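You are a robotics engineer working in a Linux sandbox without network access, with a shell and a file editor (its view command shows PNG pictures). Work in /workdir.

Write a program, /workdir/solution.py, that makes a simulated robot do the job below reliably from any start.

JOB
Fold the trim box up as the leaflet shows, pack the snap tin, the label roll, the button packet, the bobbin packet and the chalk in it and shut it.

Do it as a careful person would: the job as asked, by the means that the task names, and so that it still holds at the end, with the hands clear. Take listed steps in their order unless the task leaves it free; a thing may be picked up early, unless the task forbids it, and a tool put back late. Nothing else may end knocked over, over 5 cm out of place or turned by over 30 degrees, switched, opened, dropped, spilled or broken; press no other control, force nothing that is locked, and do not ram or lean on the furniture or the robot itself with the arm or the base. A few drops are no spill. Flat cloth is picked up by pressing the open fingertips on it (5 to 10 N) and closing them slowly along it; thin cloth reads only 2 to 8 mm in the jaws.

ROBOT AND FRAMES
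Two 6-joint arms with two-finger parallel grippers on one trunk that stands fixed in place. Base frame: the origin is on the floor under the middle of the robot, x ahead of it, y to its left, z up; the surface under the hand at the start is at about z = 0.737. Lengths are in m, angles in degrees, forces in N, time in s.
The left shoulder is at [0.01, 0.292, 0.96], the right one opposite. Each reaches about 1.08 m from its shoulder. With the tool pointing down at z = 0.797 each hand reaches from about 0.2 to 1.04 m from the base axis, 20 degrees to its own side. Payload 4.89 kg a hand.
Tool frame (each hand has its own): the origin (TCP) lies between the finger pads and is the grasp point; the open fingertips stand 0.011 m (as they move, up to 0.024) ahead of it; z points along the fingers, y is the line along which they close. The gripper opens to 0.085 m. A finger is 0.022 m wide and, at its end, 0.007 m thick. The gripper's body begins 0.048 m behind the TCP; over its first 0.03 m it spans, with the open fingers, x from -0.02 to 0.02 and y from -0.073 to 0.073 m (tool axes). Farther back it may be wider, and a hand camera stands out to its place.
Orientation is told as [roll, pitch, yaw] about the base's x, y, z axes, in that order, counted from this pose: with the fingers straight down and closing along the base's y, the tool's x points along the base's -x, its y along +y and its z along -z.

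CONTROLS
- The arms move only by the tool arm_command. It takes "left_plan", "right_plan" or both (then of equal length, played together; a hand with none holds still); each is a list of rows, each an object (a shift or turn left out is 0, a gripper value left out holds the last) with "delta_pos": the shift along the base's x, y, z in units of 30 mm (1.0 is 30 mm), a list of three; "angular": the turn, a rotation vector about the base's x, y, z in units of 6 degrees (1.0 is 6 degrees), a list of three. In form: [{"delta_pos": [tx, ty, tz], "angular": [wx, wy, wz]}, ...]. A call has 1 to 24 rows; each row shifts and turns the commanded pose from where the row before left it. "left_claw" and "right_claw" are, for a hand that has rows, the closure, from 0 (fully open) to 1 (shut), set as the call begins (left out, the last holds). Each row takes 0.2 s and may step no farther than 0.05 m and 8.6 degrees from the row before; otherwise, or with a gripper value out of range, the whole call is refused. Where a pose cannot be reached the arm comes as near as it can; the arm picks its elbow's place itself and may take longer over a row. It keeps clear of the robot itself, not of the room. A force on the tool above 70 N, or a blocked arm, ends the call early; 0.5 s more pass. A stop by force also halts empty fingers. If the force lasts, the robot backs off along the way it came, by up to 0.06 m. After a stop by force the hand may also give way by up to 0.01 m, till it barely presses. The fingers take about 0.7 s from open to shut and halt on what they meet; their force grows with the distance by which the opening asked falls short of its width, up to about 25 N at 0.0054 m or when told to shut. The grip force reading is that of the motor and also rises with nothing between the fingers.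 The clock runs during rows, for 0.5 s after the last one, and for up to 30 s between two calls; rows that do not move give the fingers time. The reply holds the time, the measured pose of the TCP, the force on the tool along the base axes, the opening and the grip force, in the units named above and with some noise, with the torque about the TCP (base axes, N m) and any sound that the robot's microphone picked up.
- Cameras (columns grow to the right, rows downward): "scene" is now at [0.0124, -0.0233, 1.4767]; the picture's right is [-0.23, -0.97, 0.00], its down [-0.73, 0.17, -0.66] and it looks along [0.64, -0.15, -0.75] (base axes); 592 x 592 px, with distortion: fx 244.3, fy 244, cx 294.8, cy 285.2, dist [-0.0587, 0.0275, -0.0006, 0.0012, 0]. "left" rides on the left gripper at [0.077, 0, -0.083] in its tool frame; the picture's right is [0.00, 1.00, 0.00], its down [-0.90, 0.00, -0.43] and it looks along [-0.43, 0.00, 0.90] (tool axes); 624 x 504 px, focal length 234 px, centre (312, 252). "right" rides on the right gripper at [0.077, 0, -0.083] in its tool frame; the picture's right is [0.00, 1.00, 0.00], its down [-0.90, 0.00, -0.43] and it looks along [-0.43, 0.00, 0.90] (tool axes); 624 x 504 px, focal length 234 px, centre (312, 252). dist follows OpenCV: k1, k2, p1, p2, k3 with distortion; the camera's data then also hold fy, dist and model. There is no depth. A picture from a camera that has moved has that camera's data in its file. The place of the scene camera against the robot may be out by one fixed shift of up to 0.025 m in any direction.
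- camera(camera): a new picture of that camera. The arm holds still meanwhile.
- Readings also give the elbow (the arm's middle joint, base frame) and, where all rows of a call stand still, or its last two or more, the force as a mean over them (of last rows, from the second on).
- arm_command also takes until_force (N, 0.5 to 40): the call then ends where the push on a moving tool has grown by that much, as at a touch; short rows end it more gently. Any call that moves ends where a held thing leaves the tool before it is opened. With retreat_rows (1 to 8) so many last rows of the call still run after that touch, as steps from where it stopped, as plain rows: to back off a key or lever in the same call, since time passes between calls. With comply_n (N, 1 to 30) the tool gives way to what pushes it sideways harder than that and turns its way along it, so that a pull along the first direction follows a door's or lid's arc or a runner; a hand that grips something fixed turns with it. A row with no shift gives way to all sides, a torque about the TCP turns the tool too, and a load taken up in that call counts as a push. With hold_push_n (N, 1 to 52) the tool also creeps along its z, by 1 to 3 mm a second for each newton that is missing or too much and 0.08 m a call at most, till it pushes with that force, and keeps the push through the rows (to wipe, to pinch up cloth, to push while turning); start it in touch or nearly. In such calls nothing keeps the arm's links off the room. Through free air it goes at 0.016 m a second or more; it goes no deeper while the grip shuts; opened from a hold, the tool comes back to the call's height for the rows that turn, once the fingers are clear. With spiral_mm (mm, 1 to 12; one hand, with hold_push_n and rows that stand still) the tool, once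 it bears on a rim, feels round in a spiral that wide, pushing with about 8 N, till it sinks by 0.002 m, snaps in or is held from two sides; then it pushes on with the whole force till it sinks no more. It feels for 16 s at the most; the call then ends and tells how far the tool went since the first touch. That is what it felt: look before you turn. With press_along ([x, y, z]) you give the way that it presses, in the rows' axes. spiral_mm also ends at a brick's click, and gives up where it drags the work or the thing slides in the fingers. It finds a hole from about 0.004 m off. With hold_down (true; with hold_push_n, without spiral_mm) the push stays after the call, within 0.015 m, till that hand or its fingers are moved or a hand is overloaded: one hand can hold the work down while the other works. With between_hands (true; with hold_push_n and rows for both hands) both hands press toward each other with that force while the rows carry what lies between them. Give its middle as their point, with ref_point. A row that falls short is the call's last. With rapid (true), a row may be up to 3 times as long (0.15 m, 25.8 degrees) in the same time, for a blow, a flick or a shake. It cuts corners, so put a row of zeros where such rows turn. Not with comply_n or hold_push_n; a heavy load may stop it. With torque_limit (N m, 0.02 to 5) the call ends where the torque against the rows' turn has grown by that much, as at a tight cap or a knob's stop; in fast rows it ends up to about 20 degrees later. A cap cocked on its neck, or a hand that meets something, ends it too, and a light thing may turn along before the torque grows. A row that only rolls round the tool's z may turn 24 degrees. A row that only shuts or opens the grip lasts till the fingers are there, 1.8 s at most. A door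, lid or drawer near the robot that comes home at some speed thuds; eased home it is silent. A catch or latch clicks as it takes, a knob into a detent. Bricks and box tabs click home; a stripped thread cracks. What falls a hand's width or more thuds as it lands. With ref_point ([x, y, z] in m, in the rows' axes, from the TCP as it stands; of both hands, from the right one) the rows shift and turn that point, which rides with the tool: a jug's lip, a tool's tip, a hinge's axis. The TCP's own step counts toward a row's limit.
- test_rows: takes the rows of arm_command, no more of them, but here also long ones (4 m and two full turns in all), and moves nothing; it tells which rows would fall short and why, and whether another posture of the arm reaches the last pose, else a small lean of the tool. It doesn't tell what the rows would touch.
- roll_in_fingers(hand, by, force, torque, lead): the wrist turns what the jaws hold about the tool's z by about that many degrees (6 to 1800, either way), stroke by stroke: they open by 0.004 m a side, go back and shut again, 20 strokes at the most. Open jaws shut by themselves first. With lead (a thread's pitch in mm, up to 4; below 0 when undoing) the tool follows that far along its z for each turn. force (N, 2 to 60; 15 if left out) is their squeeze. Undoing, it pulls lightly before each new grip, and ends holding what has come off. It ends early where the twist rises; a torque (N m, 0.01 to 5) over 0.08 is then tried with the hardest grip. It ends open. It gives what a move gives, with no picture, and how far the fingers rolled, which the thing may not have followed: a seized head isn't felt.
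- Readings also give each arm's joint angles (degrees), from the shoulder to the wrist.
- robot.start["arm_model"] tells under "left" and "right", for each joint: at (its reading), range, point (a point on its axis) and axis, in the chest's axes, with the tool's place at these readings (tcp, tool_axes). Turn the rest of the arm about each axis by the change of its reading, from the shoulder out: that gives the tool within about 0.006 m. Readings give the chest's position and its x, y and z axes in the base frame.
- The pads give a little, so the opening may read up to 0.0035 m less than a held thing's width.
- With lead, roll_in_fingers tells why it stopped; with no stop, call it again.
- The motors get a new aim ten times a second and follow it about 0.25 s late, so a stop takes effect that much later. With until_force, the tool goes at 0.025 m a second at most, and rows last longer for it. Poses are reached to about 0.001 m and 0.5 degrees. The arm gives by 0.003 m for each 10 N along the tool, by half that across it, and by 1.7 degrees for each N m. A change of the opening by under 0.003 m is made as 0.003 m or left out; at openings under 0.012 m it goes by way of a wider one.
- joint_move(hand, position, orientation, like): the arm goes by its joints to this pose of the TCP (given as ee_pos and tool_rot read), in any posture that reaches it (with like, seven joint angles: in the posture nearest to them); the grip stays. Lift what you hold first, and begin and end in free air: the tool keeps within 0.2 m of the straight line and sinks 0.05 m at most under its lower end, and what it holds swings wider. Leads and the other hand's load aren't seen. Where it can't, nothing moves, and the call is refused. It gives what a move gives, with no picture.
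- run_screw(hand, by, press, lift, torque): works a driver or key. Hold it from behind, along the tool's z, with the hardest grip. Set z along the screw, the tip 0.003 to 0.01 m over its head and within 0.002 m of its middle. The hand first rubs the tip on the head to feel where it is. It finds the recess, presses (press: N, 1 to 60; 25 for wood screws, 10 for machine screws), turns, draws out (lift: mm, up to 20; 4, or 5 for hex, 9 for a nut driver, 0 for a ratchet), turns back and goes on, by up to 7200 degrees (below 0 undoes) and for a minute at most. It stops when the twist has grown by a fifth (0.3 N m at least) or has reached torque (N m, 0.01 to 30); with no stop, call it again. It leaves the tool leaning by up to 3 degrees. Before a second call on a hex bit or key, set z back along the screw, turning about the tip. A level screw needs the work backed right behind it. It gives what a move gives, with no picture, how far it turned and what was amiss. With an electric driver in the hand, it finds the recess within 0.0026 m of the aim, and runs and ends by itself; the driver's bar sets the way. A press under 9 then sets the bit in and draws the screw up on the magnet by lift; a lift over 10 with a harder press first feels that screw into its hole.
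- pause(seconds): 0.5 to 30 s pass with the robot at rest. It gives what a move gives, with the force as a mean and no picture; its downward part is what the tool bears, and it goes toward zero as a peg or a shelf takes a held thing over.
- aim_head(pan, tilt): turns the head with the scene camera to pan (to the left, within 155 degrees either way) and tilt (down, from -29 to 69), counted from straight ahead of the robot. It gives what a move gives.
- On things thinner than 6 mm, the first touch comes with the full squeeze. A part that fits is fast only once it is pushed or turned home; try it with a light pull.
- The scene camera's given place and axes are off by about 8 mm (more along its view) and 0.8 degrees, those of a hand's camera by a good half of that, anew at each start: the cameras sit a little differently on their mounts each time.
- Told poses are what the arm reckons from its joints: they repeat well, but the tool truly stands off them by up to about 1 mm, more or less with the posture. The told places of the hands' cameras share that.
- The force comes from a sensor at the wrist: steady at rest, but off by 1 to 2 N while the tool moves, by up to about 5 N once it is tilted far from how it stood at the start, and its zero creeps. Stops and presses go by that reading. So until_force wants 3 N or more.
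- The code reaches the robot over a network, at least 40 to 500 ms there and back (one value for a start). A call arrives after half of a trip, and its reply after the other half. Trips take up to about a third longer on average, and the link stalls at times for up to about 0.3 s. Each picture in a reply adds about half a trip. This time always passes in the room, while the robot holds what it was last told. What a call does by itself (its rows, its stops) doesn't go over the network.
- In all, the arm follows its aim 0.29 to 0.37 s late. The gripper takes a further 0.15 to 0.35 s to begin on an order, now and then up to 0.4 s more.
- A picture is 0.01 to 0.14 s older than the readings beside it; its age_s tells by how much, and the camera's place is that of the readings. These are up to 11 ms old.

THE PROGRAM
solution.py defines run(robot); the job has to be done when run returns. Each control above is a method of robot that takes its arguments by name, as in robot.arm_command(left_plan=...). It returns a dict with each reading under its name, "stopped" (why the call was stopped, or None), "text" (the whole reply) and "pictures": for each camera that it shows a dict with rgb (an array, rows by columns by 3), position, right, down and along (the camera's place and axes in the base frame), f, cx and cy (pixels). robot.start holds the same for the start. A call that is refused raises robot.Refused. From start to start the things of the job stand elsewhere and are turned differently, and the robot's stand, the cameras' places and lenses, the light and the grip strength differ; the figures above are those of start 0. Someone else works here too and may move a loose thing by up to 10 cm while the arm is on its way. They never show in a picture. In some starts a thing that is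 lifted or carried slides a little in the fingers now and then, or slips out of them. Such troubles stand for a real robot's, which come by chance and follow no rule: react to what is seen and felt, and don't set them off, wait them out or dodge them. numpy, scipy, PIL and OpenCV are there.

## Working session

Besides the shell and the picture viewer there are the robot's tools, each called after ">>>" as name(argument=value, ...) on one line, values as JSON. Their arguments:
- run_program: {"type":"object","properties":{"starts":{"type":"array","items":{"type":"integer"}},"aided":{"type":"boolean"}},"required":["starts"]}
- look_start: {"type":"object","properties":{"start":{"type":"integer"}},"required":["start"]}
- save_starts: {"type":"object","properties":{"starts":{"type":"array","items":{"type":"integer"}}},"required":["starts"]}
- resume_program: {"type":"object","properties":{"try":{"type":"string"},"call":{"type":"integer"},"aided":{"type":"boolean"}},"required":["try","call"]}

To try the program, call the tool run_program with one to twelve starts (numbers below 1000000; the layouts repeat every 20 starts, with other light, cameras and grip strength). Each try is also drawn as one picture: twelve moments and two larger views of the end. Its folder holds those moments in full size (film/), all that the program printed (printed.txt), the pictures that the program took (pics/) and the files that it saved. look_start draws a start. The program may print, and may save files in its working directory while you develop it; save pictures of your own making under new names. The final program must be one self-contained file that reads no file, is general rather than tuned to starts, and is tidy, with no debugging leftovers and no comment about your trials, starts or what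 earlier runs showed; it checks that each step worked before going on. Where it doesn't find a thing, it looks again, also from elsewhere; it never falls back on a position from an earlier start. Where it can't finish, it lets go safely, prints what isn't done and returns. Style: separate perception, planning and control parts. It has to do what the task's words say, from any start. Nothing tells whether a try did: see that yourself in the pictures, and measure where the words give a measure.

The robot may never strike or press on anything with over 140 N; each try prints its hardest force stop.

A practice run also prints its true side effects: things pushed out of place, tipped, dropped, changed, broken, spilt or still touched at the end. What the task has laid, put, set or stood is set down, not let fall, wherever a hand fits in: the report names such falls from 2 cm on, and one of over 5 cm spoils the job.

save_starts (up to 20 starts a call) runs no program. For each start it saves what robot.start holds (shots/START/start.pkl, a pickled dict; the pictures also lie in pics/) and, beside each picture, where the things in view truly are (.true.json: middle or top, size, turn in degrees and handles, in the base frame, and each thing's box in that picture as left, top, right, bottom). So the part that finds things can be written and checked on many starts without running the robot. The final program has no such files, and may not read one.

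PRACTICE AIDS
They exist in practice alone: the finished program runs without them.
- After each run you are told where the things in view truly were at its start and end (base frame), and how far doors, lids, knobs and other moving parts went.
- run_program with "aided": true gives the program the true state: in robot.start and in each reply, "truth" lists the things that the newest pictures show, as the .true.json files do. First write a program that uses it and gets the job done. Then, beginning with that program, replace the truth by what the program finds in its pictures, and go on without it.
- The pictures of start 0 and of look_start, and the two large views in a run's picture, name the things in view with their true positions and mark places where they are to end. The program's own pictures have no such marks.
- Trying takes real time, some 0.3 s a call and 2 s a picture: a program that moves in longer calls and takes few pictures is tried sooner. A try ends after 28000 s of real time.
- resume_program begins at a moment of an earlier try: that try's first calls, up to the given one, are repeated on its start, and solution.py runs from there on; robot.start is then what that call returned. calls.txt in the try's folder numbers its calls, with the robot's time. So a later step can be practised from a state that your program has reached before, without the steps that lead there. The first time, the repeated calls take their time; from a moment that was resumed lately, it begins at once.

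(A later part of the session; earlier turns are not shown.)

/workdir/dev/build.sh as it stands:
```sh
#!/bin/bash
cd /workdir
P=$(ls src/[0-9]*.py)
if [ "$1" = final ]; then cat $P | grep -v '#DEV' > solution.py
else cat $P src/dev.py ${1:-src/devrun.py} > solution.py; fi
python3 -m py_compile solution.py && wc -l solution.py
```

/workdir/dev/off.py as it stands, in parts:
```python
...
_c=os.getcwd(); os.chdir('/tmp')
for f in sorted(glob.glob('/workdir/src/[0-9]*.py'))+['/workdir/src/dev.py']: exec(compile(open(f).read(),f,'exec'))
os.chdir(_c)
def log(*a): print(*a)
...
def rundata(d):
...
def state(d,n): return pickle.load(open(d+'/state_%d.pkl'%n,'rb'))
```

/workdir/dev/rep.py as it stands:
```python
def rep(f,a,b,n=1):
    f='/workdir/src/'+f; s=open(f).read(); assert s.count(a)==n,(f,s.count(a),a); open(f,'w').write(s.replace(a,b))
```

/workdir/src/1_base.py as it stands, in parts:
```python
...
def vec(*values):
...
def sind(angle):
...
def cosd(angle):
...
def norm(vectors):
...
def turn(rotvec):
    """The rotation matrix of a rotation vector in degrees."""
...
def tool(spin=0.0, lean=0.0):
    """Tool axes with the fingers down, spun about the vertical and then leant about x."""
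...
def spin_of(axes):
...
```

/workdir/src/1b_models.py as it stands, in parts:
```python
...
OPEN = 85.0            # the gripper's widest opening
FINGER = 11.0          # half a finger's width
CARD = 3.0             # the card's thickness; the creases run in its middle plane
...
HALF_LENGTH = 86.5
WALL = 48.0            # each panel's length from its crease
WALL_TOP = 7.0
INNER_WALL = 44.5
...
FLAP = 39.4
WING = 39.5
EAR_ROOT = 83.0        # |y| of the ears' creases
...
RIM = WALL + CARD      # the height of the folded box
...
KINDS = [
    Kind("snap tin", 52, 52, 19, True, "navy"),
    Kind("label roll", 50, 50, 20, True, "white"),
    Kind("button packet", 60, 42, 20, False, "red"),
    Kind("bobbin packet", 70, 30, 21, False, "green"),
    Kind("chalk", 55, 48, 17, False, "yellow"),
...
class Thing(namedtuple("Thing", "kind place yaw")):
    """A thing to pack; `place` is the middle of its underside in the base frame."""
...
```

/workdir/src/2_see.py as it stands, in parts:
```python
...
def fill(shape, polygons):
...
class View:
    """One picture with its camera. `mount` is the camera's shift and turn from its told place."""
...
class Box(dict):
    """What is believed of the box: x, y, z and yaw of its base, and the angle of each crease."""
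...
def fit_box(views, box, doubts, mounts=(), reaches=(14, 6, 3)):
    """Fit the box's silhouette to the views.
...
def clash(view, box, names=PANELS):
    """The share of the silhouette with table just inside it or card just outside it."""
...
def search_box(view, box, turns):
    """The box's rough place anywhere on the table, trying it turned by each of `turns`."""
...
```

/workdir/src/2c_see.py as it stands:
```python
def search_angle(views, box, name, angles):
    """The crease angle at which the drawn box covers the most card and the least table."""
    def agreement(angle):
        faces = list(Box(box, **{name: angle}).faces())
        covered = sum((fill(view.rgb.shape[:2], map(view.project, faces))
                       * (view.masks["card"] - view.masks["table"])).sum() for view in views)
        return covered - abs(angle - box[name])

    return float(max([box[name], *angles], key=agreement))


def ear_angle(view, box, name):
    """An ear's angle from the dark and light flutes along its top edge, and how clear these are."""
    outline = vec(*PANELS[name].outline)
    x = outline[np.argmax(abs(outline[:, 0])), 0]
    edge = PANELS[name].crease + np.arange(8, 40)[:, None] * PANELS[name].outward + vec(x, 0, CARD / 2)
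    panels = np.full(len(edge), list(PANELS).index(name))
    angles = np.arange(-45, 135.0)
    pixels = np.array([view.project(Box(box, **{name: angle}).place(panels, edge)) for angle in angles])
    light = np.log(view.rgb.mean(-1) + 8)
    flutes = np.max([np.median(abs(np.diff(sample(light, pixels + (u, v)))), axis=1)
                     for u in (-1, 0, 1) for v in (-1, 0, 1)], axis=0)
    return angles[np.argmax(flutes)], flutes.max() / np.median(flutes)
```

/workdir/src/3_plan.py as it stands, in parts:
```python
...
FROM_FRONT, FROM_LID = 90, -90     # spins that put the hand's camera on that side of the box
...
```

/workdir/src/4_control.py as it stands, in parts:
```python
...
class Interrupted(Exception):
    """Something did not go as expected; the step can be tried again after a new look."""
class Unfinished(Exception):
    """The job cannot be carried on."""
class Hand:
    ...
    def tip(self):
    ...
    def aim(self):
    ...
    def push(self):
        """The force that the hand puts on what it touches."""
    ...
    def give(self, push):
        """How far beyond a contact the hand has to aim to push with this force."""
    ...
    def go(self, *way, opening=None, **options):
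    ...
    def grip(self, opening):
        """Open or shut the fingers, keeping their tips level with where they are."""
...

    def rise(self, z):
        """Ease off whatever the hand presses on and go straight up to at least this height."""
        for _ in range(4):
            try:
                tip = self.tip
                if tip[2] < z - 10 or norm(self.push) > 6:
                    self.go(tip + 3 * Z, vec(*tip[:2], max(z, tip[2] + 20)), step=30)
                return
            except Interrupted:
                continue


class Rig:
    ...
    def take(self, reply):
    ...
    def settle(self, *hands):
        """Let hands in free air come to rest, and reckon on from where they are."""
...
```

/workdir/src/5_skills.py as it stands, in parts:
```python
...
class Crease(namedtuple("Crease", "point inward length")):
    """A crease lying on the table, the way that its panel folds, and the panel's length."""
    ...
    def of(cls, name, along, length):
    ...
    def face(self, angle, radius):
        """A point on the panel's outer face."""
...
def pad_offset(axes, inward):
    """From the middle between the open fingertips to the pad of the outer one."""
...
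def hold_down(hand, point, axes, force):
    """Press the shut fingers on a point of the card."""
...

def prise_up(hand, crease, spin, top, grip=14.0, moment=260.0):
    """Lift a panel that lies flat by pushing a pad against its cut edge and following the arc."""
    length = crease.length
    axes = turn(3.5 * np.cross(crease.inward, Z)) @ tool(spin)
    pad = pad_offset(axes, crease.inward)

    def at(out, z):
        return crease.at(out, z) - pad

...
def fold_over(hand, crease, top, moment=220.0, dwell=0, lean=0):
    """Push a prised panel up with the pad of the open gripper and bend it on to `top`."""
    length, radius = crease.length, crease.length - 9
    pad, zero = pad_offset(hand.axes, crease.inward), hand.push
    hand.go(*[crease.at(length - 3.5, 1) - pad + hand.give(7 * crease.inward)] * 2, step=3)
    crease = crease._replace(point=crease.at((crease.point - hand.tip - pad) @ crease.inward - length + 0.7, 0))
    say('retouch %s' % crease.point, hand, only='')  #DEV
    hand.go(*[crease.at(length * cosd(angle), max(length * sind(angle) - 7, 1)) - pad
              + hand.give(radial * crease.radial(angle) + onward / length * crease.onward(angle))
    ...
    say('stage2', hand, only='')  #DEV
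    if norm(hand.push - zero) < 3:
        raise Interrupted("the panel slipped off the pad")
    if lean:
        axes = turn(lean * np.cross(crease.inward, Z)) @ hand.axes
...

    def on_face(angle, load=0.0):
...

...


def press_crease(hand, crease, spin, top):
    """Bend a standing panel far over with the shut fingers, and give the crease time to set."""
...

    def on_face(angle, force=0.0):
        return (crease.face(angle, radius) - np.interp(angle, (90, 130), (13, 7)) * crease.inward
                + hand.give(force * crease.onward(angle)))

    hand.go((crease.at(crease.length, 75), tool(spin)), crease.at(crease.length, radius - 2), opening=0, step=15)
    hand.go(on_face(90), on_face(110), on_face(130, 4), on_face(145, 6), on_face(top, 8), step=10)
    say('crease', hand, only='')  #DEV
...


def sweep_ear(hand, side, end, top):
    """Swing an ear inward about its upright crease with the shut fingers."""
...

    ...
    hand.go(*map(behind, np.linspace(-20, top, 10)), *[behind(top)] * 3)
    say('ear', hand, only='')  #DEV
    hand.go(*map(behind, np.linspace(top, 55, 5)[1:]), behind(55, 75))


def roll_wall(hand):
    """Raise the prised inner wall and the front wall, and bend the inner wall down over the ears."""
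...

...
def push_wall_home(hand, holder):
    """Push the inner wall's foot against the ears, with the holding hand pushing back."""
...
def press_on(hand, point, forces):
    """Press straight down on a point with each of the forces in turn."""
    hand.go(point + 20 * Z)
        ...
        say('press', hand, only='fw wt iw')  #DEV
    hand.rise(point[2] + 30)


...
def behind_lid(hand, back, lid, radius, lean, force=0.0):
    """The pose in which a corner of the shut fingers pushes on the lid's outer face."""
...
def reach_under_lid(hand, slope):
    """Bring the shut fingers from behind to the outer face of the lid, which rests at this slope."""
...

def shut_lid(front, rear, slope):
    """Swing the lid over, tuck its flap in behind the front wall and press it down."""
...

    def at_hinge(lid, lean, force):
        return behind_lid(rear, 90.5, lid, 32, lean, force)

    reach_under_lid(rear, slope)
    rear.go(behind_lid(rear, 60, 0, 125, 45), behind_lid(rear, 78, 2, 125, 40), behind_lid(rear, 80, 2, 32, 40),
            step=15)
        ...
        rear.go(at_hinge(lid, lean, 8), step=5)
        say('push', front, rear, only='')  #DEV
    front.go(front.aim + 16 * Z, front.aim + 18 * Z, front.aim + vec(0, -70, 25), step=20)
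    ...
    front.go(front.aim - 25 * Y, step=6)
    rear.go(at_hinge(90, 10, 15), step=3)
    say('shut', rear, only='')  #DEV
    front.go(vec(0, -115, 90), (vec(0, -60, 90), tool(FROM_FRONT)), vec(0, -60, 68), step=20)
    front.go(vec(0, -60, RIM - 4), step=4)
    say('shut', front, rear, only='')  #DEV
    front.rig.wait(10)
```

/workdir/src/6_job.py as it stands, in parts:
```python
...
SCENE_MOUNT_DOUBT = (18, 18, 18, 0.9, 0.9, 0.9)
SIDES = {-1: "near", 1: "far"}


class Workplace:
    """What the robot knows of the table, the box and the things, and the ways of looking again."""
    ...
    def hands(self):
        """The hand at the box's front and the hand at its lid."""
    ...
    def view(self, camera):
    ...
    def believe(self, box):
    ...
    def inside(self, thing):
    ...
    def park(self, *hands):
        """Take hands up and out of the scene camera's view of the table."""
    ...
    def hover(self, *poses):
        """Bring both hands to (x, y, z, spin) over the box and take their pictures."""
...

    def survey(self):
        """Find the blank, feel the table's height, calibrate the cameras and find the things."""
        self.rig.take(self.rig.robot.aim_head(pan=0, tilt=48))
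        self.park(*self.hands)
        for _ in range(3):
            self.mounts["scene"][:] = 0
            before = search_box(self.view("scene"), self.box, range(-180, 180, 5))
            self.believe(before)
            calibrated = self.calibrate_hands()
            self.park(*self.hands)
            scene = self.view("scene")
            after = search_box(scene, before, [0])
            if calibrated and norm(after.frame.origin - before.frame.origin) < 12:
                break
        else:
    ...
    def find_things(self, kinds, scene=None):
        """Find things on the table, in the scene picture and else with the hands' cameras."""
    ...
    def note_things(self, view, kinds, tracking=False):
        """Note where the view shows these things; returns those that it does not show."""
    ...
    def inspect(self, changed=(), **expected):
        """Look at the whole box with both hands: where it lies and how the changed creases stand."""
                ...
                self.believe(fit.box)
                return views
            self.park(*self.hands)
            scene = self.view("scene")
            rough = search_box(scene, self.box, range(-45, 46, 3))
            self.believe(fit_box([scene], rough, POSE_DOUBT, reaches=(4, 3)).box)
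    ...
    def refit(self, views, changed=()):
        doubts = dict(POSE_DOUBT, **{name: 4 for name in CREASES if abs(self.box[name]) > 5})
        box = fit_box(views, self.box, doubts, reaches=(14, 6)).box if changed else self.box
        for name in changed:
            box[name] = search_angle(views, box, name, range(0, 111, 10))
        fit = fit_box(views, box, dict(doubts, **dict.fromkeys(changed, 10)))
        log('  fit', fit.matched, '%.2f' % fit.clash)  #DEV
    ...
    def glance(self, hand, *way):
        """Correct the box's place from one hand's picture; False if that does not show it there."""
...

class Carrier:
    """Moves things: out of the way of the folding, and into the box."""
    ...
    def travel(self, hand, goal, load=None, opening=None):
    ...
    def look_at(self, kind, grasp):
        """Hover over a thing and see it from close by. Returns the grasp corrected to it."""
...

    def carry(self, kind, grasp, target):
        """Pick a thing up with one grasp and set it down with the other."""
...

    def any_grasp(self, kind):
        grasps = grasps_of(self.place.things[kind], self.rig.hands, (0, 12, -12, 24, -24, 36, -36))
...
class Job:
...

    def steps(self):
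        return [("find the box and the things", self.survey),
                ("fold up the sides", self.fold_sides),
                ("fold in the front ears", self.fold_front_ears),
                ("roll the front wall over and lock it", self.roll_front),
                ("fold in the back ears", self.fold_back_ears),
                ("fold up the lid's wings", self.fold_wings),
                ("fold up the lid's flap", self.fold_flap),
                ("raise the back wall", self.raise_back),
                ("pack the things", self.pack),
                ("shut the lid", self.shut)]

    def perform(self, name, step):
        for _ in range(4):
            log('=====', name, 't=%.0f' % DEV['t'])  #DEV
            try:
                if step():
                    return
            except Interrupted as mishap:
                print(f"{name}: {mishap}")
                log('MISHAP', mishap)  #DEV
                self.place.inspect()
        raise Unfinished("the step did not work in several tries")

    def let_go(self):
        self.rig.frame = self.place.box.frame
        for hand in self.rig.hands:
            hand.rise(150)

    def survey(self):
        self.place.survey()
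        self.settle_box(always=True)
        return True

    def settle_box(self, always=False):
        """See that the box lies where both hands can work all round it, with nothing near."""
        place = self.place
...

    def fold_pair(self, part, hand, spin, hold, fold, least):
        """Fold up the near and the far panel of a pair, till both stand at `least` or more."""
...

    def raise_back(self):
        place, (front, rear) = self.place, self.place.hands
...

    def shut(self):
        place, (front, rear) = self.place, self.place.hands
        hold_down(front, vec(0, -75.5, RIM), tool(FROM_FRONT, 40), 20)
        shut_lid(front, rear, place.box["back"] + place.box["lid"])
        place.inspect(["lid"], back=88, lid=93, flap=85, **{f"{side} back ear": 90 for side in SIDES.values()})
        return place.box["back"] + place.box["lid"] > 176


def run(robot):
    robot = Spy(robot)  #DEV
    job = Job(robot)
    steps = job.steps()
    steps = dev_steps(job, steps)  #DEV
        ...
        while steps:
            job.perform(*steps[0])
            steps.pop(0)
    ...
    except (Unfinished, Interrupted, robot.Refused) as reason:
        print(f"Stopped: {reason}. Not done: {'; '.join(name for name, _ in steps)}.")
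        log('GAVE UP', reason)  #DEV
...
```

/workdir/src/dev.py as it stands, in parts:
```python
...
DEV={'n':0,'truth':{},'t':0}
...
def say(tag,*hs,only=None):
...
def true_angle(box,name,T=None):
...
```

```bash
cd /workdir && grep -h '  ear ' runs/044_start*/log.txt | awk '{printf "%s %s %.0f %.0f/%s | ", $3,$4,$7,$6,$8}'; cat > /tmp/p.py <<'E'
exec(open('/workdir/dev/rep.py').read())
import re
def between(f,a,b,new):
    p='/workdir/src/'+f; s=open(p).read(); i=s.index(a); j=s.index(b,i) if b else len(s); open(p,'w').write(s[:i]+new+s[j:])
open('/workdir/dev/rep.py','a').write('''def between(f,a,b,new):
    p='/workdir/src/'+f; s=open(p).read(); i=s.index(a); j=s.index(b,i) if b else len(s); open(p,'w').write(s[:i]+new+s[j:])
''')
between('5_skills.py','def prise_up(','    if lean:','''def reach_behind(hand, crease, spin):
    """Lower the open gripper with one pad just outside a panel's edge."""
    axes = turn(3.5 * np.cross(crease.inward, Z)) @ tool(spin)
    foot = crease.at(crease.length + 5, 0) - pad_offset(axes, crease.inward)
    hand.go((foot + 75 * Z, axes), foot + 30 * Z, foot + 18 * Z, foot + 6 * Z, opening=OPEN)


def prise_up(hand, crease, top, grips=(14, 14), moment=260.0):
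    """Lift a panel that lies flat by pushing the pad against its cut edge and following the arc.

    `grips` is that push at the start and at the top. Let go, the panel stays about 10 degrees up.
    """
    length, pad, zero = crease.length, pad_offset(hand.axes, crease.inward), hand.push

    def at(out, z):
        return crease.at(out, z) - pad

    def on_edge(angle, radial, onward=None):
        onward = min(angle / 18, 1) * moment / length if onward is None else onward
        return (at(edge - length * (1 - cosd(angle)), floor + length * sind(angle))
                + hand.give(radial * crease.radial(angle) + onward * crease.onward(angle)))

    hand.go(at(length + 5, 0), at(length + 5, 0) + hand.give(-5 * Z), step=6)
    floor = (hand.tip + pad)[2]
    if floor > 2.2:
        raise Interrupted("the finger is not on the table")
    edge = length
    for _ in range(4):
        hand.go(at(edge + 4, floor), on_edge(0, 0, -2), *[on_edge(0, grips[0], -2)] * 2, step=5)
        edge = (crease.point - hand.tip - pad) @ crease.inward
        log('  edge %.1f floor %.1f' % (edge - length, floor), hand.push - zero)  #DEV
        if (hand.push - zero) @ crease.inward < 2.5:
            break
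        radial, angle = grips[0], 0.0
        for height in (0, 1.5, 4, *np.linspace(8, length * sind(top), max(5, int(length / 9)))):
            if norm(hand.push - zero) < 2.5:
                break
            lack = np.interp(angle, (0, top), grips) - (hand.push - zero) @ crease.radial(angle)
            radial += np.clip(0.8 * lack, -3, 5)
            before, angle = angle, np.degrees(np.arcsin(height / length))
            hand.go(*[on_edge(part, radial, None if height else -2) for part in ((before + angle) / 2, angle)])
            if length > 50: say('  lift %.0f rad %.0f on %.0f' % (angle, (hand.push - zero) @ crease.radial(angle), (hand.push - zero) @ crease.onward(angle)), only='fw wt iw')  #DEV
        held = norm(hand.push - zero) > 3.5
        if not held: log('  POPPED at %.0f' % angle)  #DEV
        hand.go(at(edge + 4, max((hand.tip + pad)[2] - 5, floor + 2)), at(edge + 4, floor + 2))
        if held:
            return
    raise Interrupted("the card's edge slips off the pad")


def fold_over(hand, crease, start, top, moment=220.0, dwell=0, lean=0):
    """Push a panel up from its angle `start` with the pad behind it, and bend it on to `top`."""
    if start < 13:
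        prise_up(hand, crease, 33 if crease.length > 45 else 36)
        start = 10
    length, radius = crease.length, crease.length - 9
    pad, zero = pad_offset(hand.axes, crease.inward), hand.push

    def under_edge(angle, radial, load):
        return (crease.at(length * cosd(angle), max(length * sind(angle) - 7, 1)) - pad
                + hand.give(radial * crease.radial(angle) + load / length * crease.onward(angle)))

    hand.go(*[under_edge(start, 7, 0) + 3 * crease.inward] * 2, step=3)
    crease = crease._replace(point=crease.at((crease.point - hand.tip - pad) @ crease.inward - length * cosd(start), 0))
    say('retouch %s' % crease.point, hand, only='')  #DEV
    hand.go(under_edge(start + 1, 8, 100), *[under_edge(angle, np.interp(angle, (20, 50), (8, 0)), 260)
                                             for angle in start + np.arange(10, 41, 10)])
    say('stage2', hand, only='')  #DEV
    if norm(hand.push - zero) < 2:
        raise Interrupted("the panel slipped off the pad")
''')
between('5_skills.py','def sweep_ear(','    say(\'ear\'','''def sweep_ear(hand, side, end, start, top):
    """Swing an ear inward about its upright crease with the shut fingers."""
    def behind(angle, z=13.0, radius=38.0):
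        off = CARD / 2 + FINGER * abs(cosd(angle)) + 6 * abs(sind(angle))
        return vec(side * (93 - radius * sind(angle) + off * cosd(angle)),
                   end * (EAR_ROOT + radius * cosd(angle) + off * sind(angle)), z)

    hand.go((behind(start - 15, 75), tool(0, -30 * end)), *[behind(start - 15, z) for z in (45, 28, 13)], opening=0)
    hand.go(*map(behind, np.linspace(start + 3, top, 10)), *[behind(top)] * 3)
''')
between('5_skills.py','def roll_wall(','    say(\'B\'','''def roll_wall(hand, from_flat):
    """Raise the inner wall and the front wall, and bend the inner wall down over the ears."""
    def behind(wall, inner, radius, lap, force):
        y = HALF_LENGTH + WALL * cosd(wall) + radius * cosd(inner) + CARD / 2 * sind(inner) + FINGER
        z = WALL * sind(wall) + radius * sind(inner) + CARD / 2 * (1 - cosd(inner)) - lap
        return vec(0, -y, max(z, 1.2)) + hand.give(vec(0, *force))

    if from_flat:
        # On this wide arc the front wall rises a little too, so the outer of the two top creases gives first.
        arc = Crease(-(HALF_LENGTH + WALL + WALL_TOP + INNER_WALL - 70) * Y, Y, 70)
        reach_behind(hand, arc, 0)
        prise_up(hand, arc, 46, grips=(14, 7), moment=200)
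        hand.go(hand.aim + 40 * Z, vec(0, -205, 60), (vec(0, -205, 35), tool(FROM_FRONT)), opening=0)
        hand.go(vec(0, -205, 2), step=12)
        say('A0', hand, only='fw wt iw')  #DEV
        hand.go(behind(1, 10, 51.5, 7, (4, 0)), behind(4, 22, 51.5, 7, (6, 0)), behind(7, 35, 51.5, 7, (8, -1)),
                behind(9, 50, 51, 7, (8, -3)), step=6)
        say('A1', hand, only='fw wt iw')  #DEV
        if hand.push[1] < 2:
            raise Interrupted("the inner wall slipped off the finger")
        hand.go(behind(8, 70, 50, 7, (6, -3)), behind(4, 90, 43, 0, (6, -3)), step=8)
    else:
        hand.go((vec(0, -145, 110), tool(FROM_FRONT)), vec(0, -145, 50), opening=0)
    hand.go(*[behind(wall, inner, 42, 0, (3 * sind(inner), 3 * cosd(inner)))
              for wall, inner in ((35, 105), (60, 125), (75, 145), (80, 160), (82, 170), (82, 180))], step=8)
''')
between('2c_see.py','def search_angle(','def ear_angle','''def search_angles(views, box, names):
    """The box with these creases set so that it covers the most card and the least table."""
    def agreement(tried):
        faces = list(tried.faces())
        covered = sum((fill(view.rgb.shape[:2], map(view.project, faces))
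                       * (view.masks["card"] - view.masks["table"])).sum() for view in views)
        return covered - sum(abs(tried[name] - box[name]) for name in names)

    best = max([box, *[Box(box, **dict.fromkeys(names, angle)) for angle in (0, 25, 50, 90)]], key=agreement)
    for name in list(names) * 2:
        best = max([best, *[Box(best, **{name: angle}) for angle in range(0, 111, 10)]], key=agreement)
    return best


''')
rep('6_job.py','''        box = fit_box(views, self.box, doubts, reaches=(14, 6)).box if changed else self.box
        for name in changed:
            box[name] = search_angle(views, box, name, range(0, 111, 10))
''','''        box = self.box
        if changed:
            box = search_angles(views, fit_box(views, box, doubts, reaches=(14, 6)).box, changed)
''')
E
python3 /tmp/p.py; cat > /tmp/a.py <<'E'
exec(open('/workdir/dev/off.py').read())
for d in ('runs/043_start7','runs/044_start7','runs/044_start13'):
    P=[p for p in rundata(d) if p['cam']!='scene'][-2:]
    S=state(d,3); w=Workplace(None)
    for pri in (0,90):
        w.box=Box(S['box'],front=pri,top=pri,inner=pri); t=time.time()
        f=w.refit([View(p,S['mounts'][p['cam']]) for p in P],['front','top','inner']); print(d,[round(f.box[k]) for k in ('x','y','front','top','inner')],time.time()-t)
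E
python3 /tmp/a.py
```

```text
near front 19 81/79.1 | far front 16 82/79.8 | near back 19 82/82.1 | far back 16 82/83.3 | near front 15 81/78.1 | far front 20 81/77.9 | near back 19 82/82.0 | far back 18 83/82.5 | near front 19 81/78.5 | far front 26 81/78.2 | near front 23 84/81.6 | far front 19 82/79.5 | near back 25 82/82.1 | far back 24 84/83.0 | near front 20 82/79.7 | far front 18 81/79.0 | near back 24 83/82.7 | far back 20 84/83.5 | near front 17 82/80.1 | far front 15 81/78.5 | near back 18 82/81.6 | far back 19 82/81.8 | near front 13 82/79.2 | far front 11 81/78.6 |   fit 276 0.00
runs/043_start7 [655, 104, 52, 48, 48] 0.8606948852539062
  fit 276 0.00
runs/043_start7 [655, 104, 52, 48, 48] 0.8620202541351318
  fit 263 0.00
runs/044_start7 [657, 98, 51, 57, 48] 0.8005259037017822
  fit 265 0.00
runs/044_start7 [657, 98, 50, 57, 48] 0.8657898902893066
  fit 345 0.00
runs/044_start13 [740, 74, 53, 56, 47] 0.8396577835083008
  fit 346 0.00
runs/044_start13 [740, 74, 53, 65, 37] 0.8777790069580078
```

```bash
cd /workdir && cat > /tmp/p.py <<'E'
exec(open('/workdir/dev/rep.py').read())
rep('4_control.py','''    def rise(self, z):''','''    def let_go(self, floor):
        """Set down whatever the fingers still hold, right where they are, and open them."""
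        if self.holding:
            if norm(self.push) < 5:
                self.go(vec(*self.tip[:2], floor), step=5, until_force=5)
            self.grip(self.width + 10)

    def rise(self, z):''')
between('6_job.py','    def carry(','    def any_grasp','''    def pick(self, kind, grasp):
        hand, along = grasp.hand, grasp.axes[:, 2]
        hand.go((grasp.tip - 60 * along, grasp.axes), grasp.tip - 28 * along, step=25)
        if not hand.go(grasp.tip, step=5, until_force=8) and norm(hand.tip - grasp.tip) > 5:
            raise Interrupted(f"the fingers met something beside the {kind.name}")
        hand.grip(grasp.width - 7)
        say('gripped w%.1f' % hand.width, hand, only='')  #DEV
        if abs(hand.width - grasp.width + 1) > 4:
            hand.grip(min(grasp.width + 20, OPEN))
            raise Interrupted(f"the {kind.name} is not in the fingers")

    def lower(self, kind, target):
        """Carry the held thing to the target and lower it till it touches down."""
        hand = target.hand
        self.travel(hand, (target.tip, target.axes), load=kind)
        if hand.aim[2] > target.tip[2] + 70:
            hand.go(target.tip + 60 * Z, step=25)
        if not hand.holding:
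            raise Interrupted(f"the {kind.name} slipped out of the fingers")
        hand.go(target.tip - 4 * Z, step=5, until_force=4)
        log('  set down', hand.tip - target.tip, hand.push, hand.width)  #DEV
        if hand.tip[2] > target.tip[2] + 12:
            raise Interrupted(f"the {kind.name} met something on its way down")

    def carry(self, kind, grasp, target):
        """Pick a thing up with one grasp and set it down with the other, or else take it back."""
        hand, thing = grasp.hand, self.place.things[kind]
        self.pick(kind, grasp)
        try:
            self.lower(kind, target)
        except Interrupted:
            if hand.holding:
                self.lower(kind, grasp)
            raise
        hand.grip(grasp.width + 6)
        self.place.things[kind] = Thing(kind, thing.place + target.tip - grasp.tip,
                                        thing.yaw + spin_of(target.axes) - spin_of(grasp.axes))
        hand.go(target.tip - 20 * target.axes[:, 2], target.hover(), step=30)
        self.rig.settle(hand)
        view = self.place.view(hand.name)
        if self.place.note_things(view, [kind], tracking=True):
            raise Interrupted(f"the {kind.name} is not where it was set down")
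        return view

    def attempt(self, kind, grasp, choose_target):
        """One try at moving a thing. After a mishap the hand lets go and the thing is found again."""
        try:
            seen = self.look_at(kind, grasp)
            target = seen and choose_target(seen)
            return target and self.carry(kind, seen, target)
        except Interrupted as mishap:
            print(f"Trying again: {mishap}.")
            log('MISHAP', mishap)  #DEV
            grasp.hand.let_go(self.place.box["z"] + 1)
            grasp.hand.rise(self.place.box["z"] + 130)
            self.rig.settle(grasp.hand)
            if self.place.note_things(self.place.view(grasp.hand.name), [kind]):
                self.place.find_things([kind])
            return None

''')
between('6_job.py','    def steps(self):','    def survey(self):\n        self.place.survey','''    def steps(self):
        return [Step("find the box and the things", self.survey, []),
                Step("fold up the sides", self.fold_sides, pair("side")),
                Step("fold in the front ears", self.fold_front_ears, []),
                Step("roll the front wall over and lock it", self.roll_front, ["front", "top", "inner"]),
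                Step("fold in the back ears", self.fold_back_ears, []),
                Step("fold up the lid's wings", self.fold_wings, pair("wing")),
                Step("fold up the lid's flap", self.fold_flap, ["flap"]),
                Step("raise the back wall", self.raise_back, ["back"]),
                Step("pack the things", self.pack, []),
                Step("shut the lid", self.shut, ["back", "lid"])]

    def perform(self, step):
        for _ in range(5):
            log('=====', step.name, 't=%.0f' % DEV['t'])  #DEV
            try:
                if step.do():
                    return
            except Interrupted as mishap:
                print(f"Trying again to {step.name}: {mishap}.")
                log('MISHAP', mishap)  #DEV
                self.let_go()
                if self.place.table:
                    self.place.inspect(step.creases)
                    self.place.find_things([kind for kind in KINDS if not self.place.inside(self.place.things[kind])])
                    self.place.inspect()
        raise Unfinished("the step did not work in several tries")

    def let_go(self):
        self.rig.frame = self.place.box.frame
        for hand in self.rig.hands:
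            hand.let_go(CARD)
        for hand in self.rig.hands:
            hand.rise(130)

''')
rep('6_job.py','''SIDES = {-1: "near", 1: "far"}
''','''
Step = namedtuple("Step", "name do creases")


def pair(part):
    return [f"near {part}", f"far {part}"]
''')
rep('6_job.py','''            job.perform(*steps[0])''','''            job.perform(steps[0])''')
rep('6_job.py','''name for name, _ in steps''','''step.name for step in steps''')
between('6_job.py','    def fold_pair(','    def raise_back','''    def hold_base(self):
        """Hold the base down with the rear hand, and look at the box with the front hand."""
        front, rear = self.place.hands
        self.settle_box()
        hold_down(rear, vec(0, 45, CARD), tool(FROM_LID, -30), 45)
        self.place.glance(front)

    def hold_lid(self):
        """Hold the lid down with the front hand, and look at the box with the rear hand."""
        front, rear = self.place.hands
        self.settle_box()
        rear.go(vec(0, 290, 110))
        hold_down(front, vec(0, 170, CARD), tool(FROM_FRONT, 30), 45)
        self.place.glance(rear)

    def short_of(self, names, angle):
        return [name for name in names if self.place.box[name] < angle]

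    def fold_sides(self):
        place, front = self.place, self.place.hands[0]
        for name in self.short_of(pair("side"), 86):
            self.hold_base()
            crease = Crease.of(name, -30, WALL)
            if place.box[name] < 60:
                reach_behind(front, crease, FROM_FRONT)
                fold_over(front, crease, place.box[name], 153, moment=420, dwell=10)
            else:
                press_crease(front, crease, FROM_FRONT, 157, 18)
            place.inspect([name], **{name: 89}, **{name.replace("side", ear): -25 for ear in ("front ear", "back ear")})
        return not self.short_of(pair("side"), 86)

    def fold_ears(self, hand, end, names, top):
        place = self.place
        place.measure_ears(hand, end, names)
        for name in self.short_of(names, 68):
            sweep_ear(hand, (-1, 1)[names.index(name)], end, place.box[name], top)
            place.box[name] = 80
        place.inspect(names)
        place.measure_ears(hand, end, names)
        return not self.short_of(names, 68)

    def fold_front_ears(self):
        self.hold_base()
        return self.fold_ears(self.place.hands[0], -1, pair("front ear"), 150)

    def roll_front(self):
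        place, (front, rear) = self.place, self.place.hands
        self.hold_base()
        if place.box["front"] < 80:
            roll_wall(front, from_flat=place.box["front"] + place.box["top"] + place.box["inner"] < 100)
        push_wall_home(front, rear)
        place.box.update(front=90, top=90, inner=90, **dict.fromkeys(pair("front ear"), 90))
        place.glance(front, vec(0, -60, 110))
        height = press_on(front, vec(0, -79, RIM), (15, 30))
        place.inspect(["front"])
        return (self.rig.clicks >= 2 or height < RIM) and place.box["front"] > 80

    def fold_back_ears(self):
        front, rear = self.place.hands
        self.settle_box()
        hold_down(front, vec(0, -35, CARD), tool(FROM_FRONT, 15), 25)
        return self.fold_ears(rear, 1, pair("back ear"), 155)

    def fold_wings(self):
        place, rear = self.place, self.place.hands[1]
        for name in self.short_of(pair("wing"), 88):
            self.hold_lid()
            crease = Crease.of(name, 245, WING)
            if place.box[name] < 45:
                reach_behind(rear, crease, FROM_LID)
                fold_over(rear, crease, place.box[name], 120)
            press_crease(rear, crease, FROM_LID, 157, 8)
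            place.inspect([name], **{name: 93})
        return not self.short_of(pair("wing"), 88)

    def fold_flap(self):
        place, rear = self.place, self.place.hands[1]
        if place.box["flap"] < 45:
            self.hold_lid()
            crease = Crease.of("flap", 0, FLAP)
            reach_behind(rear, crease, 0)
            fold_over(rear, crease, place.box["flap"], 115, lean=16.5)
            place.inspect(["flap"], flap=56)
        return place.box["flap"] >= 45

''')
rep('6_job.py','''class Carrier:''','''    def measure_ears(self, hand, end, names):
        """Read a pair of ears' angles off their top edges, from other places if these are unclear."""
        start = hand.aim, hand.axes
        for x, z in ((0, 120), (-25, 85), (25, 85)):
            view = self.glance(hand, (vec(x, 95 * end, z), tool(-90 * end)))
            angles = {name: ear_angle(view, self.box, name) for name in names}
            log('  ears', angles, [true_angle(self.box, name) for name in names])  #DEV
            self.box.update({name: angle for name, angle in angles.items() if angle is not None})
            if None not in angles.values():
                break
        hand.go(start)


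class Carrier:''')
rep('6_job.py','''        return view


    def measure_ears''','''        return view

    def measure_ears''')
rep('2c_see.py',''', and how clear these are."""''','''; None if they do not show."""''')
rep('2c_see.py','np.arange(-45, 135.0)','np.arange(-45, 110.0)')
rep('2c_see.py','''    return angles[np.argmax(flutes)], flutes.max() / np.median(flutes)''','''    return float(angles[np.argmax(flutes)]) if flutes.max() > 5 * np.median(flutes) else None''')
rep('5_skills.py','def press_crease(hand, crease, spin, top):','def press_crease(hand, crease, spin, top, force):')
rep('5_skills.py','''    def on_face(angle, force=0.0):
        return (crease.face(angle, radius) - np.interp(angle, (90, 130), (13, 7)) * crease.inward
                + hand.give(force * crease.onward(angle)))''','''    def on_face(angle, share=0.0):
        return (crease.face(angle, radius) - np.interp(angle, (90, 130), (13, 7)) * crease.inward
                + hand.give(share * force * crease.onward(angle)))''')
rep('5_skills.py','on_face(130, 4), on_face(145, 6), on_face(top, 8)','on_face(130, 0.5), on_face(145, 0.75), on_face(top, 1)')
rep('5_skills.py','''with each of the forces in turn."""''','''with each of the forces in turn; returns the height reached."""''')
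rep('5_skills.py','''    hand.rise(point[2] + 30)
''','''    height = hand.tip[2]
    hand.rise(point[2] + 30)
    return height
''')
rep('5_skills.py','''def shut_lid(front, rear, slope):''','''def shut_lid(front, rear, back, lid):''')
between('5_skills.py','''    reach_under_lid(rear, slope)
    rear.go(behind_lid(rear, 60''','''        say('push', front, rear''','''    if back + lid < 70:
        reach_under_lid(rear, back + lid)
        rear.go(behind_lid(rear, 60, 0, 125, 45), behind_lid(rear, 78, 2, 125, 40), step=15)
    else:
        rear.go((vec(0, 260, 200), tool(FROM_LID, -40)), vec(0, 190, 75))
    rear.go(behind_lid(rear, 80, min(lid, 55) + 2, 32, 40), step=15)
    for angle, lean in ((10, 35), (34, 22), (55, 12)):
        rear.go(at_hinge(max(angle, min(lid, 55)), lean, 8), step=5)
''')
rep('5_skills.py','''    def at_hinge(lid, lean, force):
        return behind_lid(rear, 90.5, lid, 32, lean, force)''','''    def at_hinge(angle, lean, force):
        return behind_lid(rear, 90.5, angle, 32, lean, force)''')
rep('5_skills.py','at_hinge(90, 10, 15)','at_hinge(86, 10, 12)')
rep('5_skills.py','vec(0, -60, RIM - 4)','vec(0, -60, RIM - 2)')
rep('5_skills.py',"say('shut', rear, only='')","say('shut', rear, only='bw l lf')")
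rep('5_skills.py',"say('shut', front, rear, only='')","say('shut', front, rear, only='bw l lf')")
between('6_job.py','    def shut(self):','\n\ndef run(','''    def shut(self):
        place, (front, rear) = self.place, self.place.hands
        if place.box["back"] + place.box["lid"] < 168:
            hold_down(front, vec(0, -75.5, RIM), tool(FROM_FRONT, 40), 20)
            shut_lid(front, rear, place.box["back"], place.box["lid"])
        else:
            press_on(front, vec(0, -60, RIM), (8, 15))
        place.inspect(["back", "lid"], back=89, lid=92, flap=87, **dict.fromkeys(pair("back ear"), 90))
        if place.box["back"] + place.box["lid"] > 168:
            place.glance(rear, vec(0, 250, 85))
        return place.box["back"] + place.box["lid"] > 177
''')
rep('6_job.py','''        self.rig.take(self.rig.robot.aim_head(pan=0, tilt=48))
        self.park(*self.hands)
        for _ in range(3):
            self.mounts["scene"][:] = 0
            before = search_box(self.view("scene"), self.box, range(-180, 180, 5))
            self.believe(before)
''','''        self.park(*self.hands)
        for pan in (0, 0, 20, -20):
            self.rig.take(self.rig.robot.aim_head(pan=pan, tilt=48))
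            self.mounts["scene"][:] = 0
            scene = self.view("scene")
            before = search_box(scene, self.box, range(-180, 180, 5))
            log('scene clash', clash(scene, before))  #DEV
            if clash(scene, before) > 0.3:
                continue
            self.believe(before)
''')
E
python3 /tmp/p.py; dev/build.sh
```

```text
1911 solution.py
```

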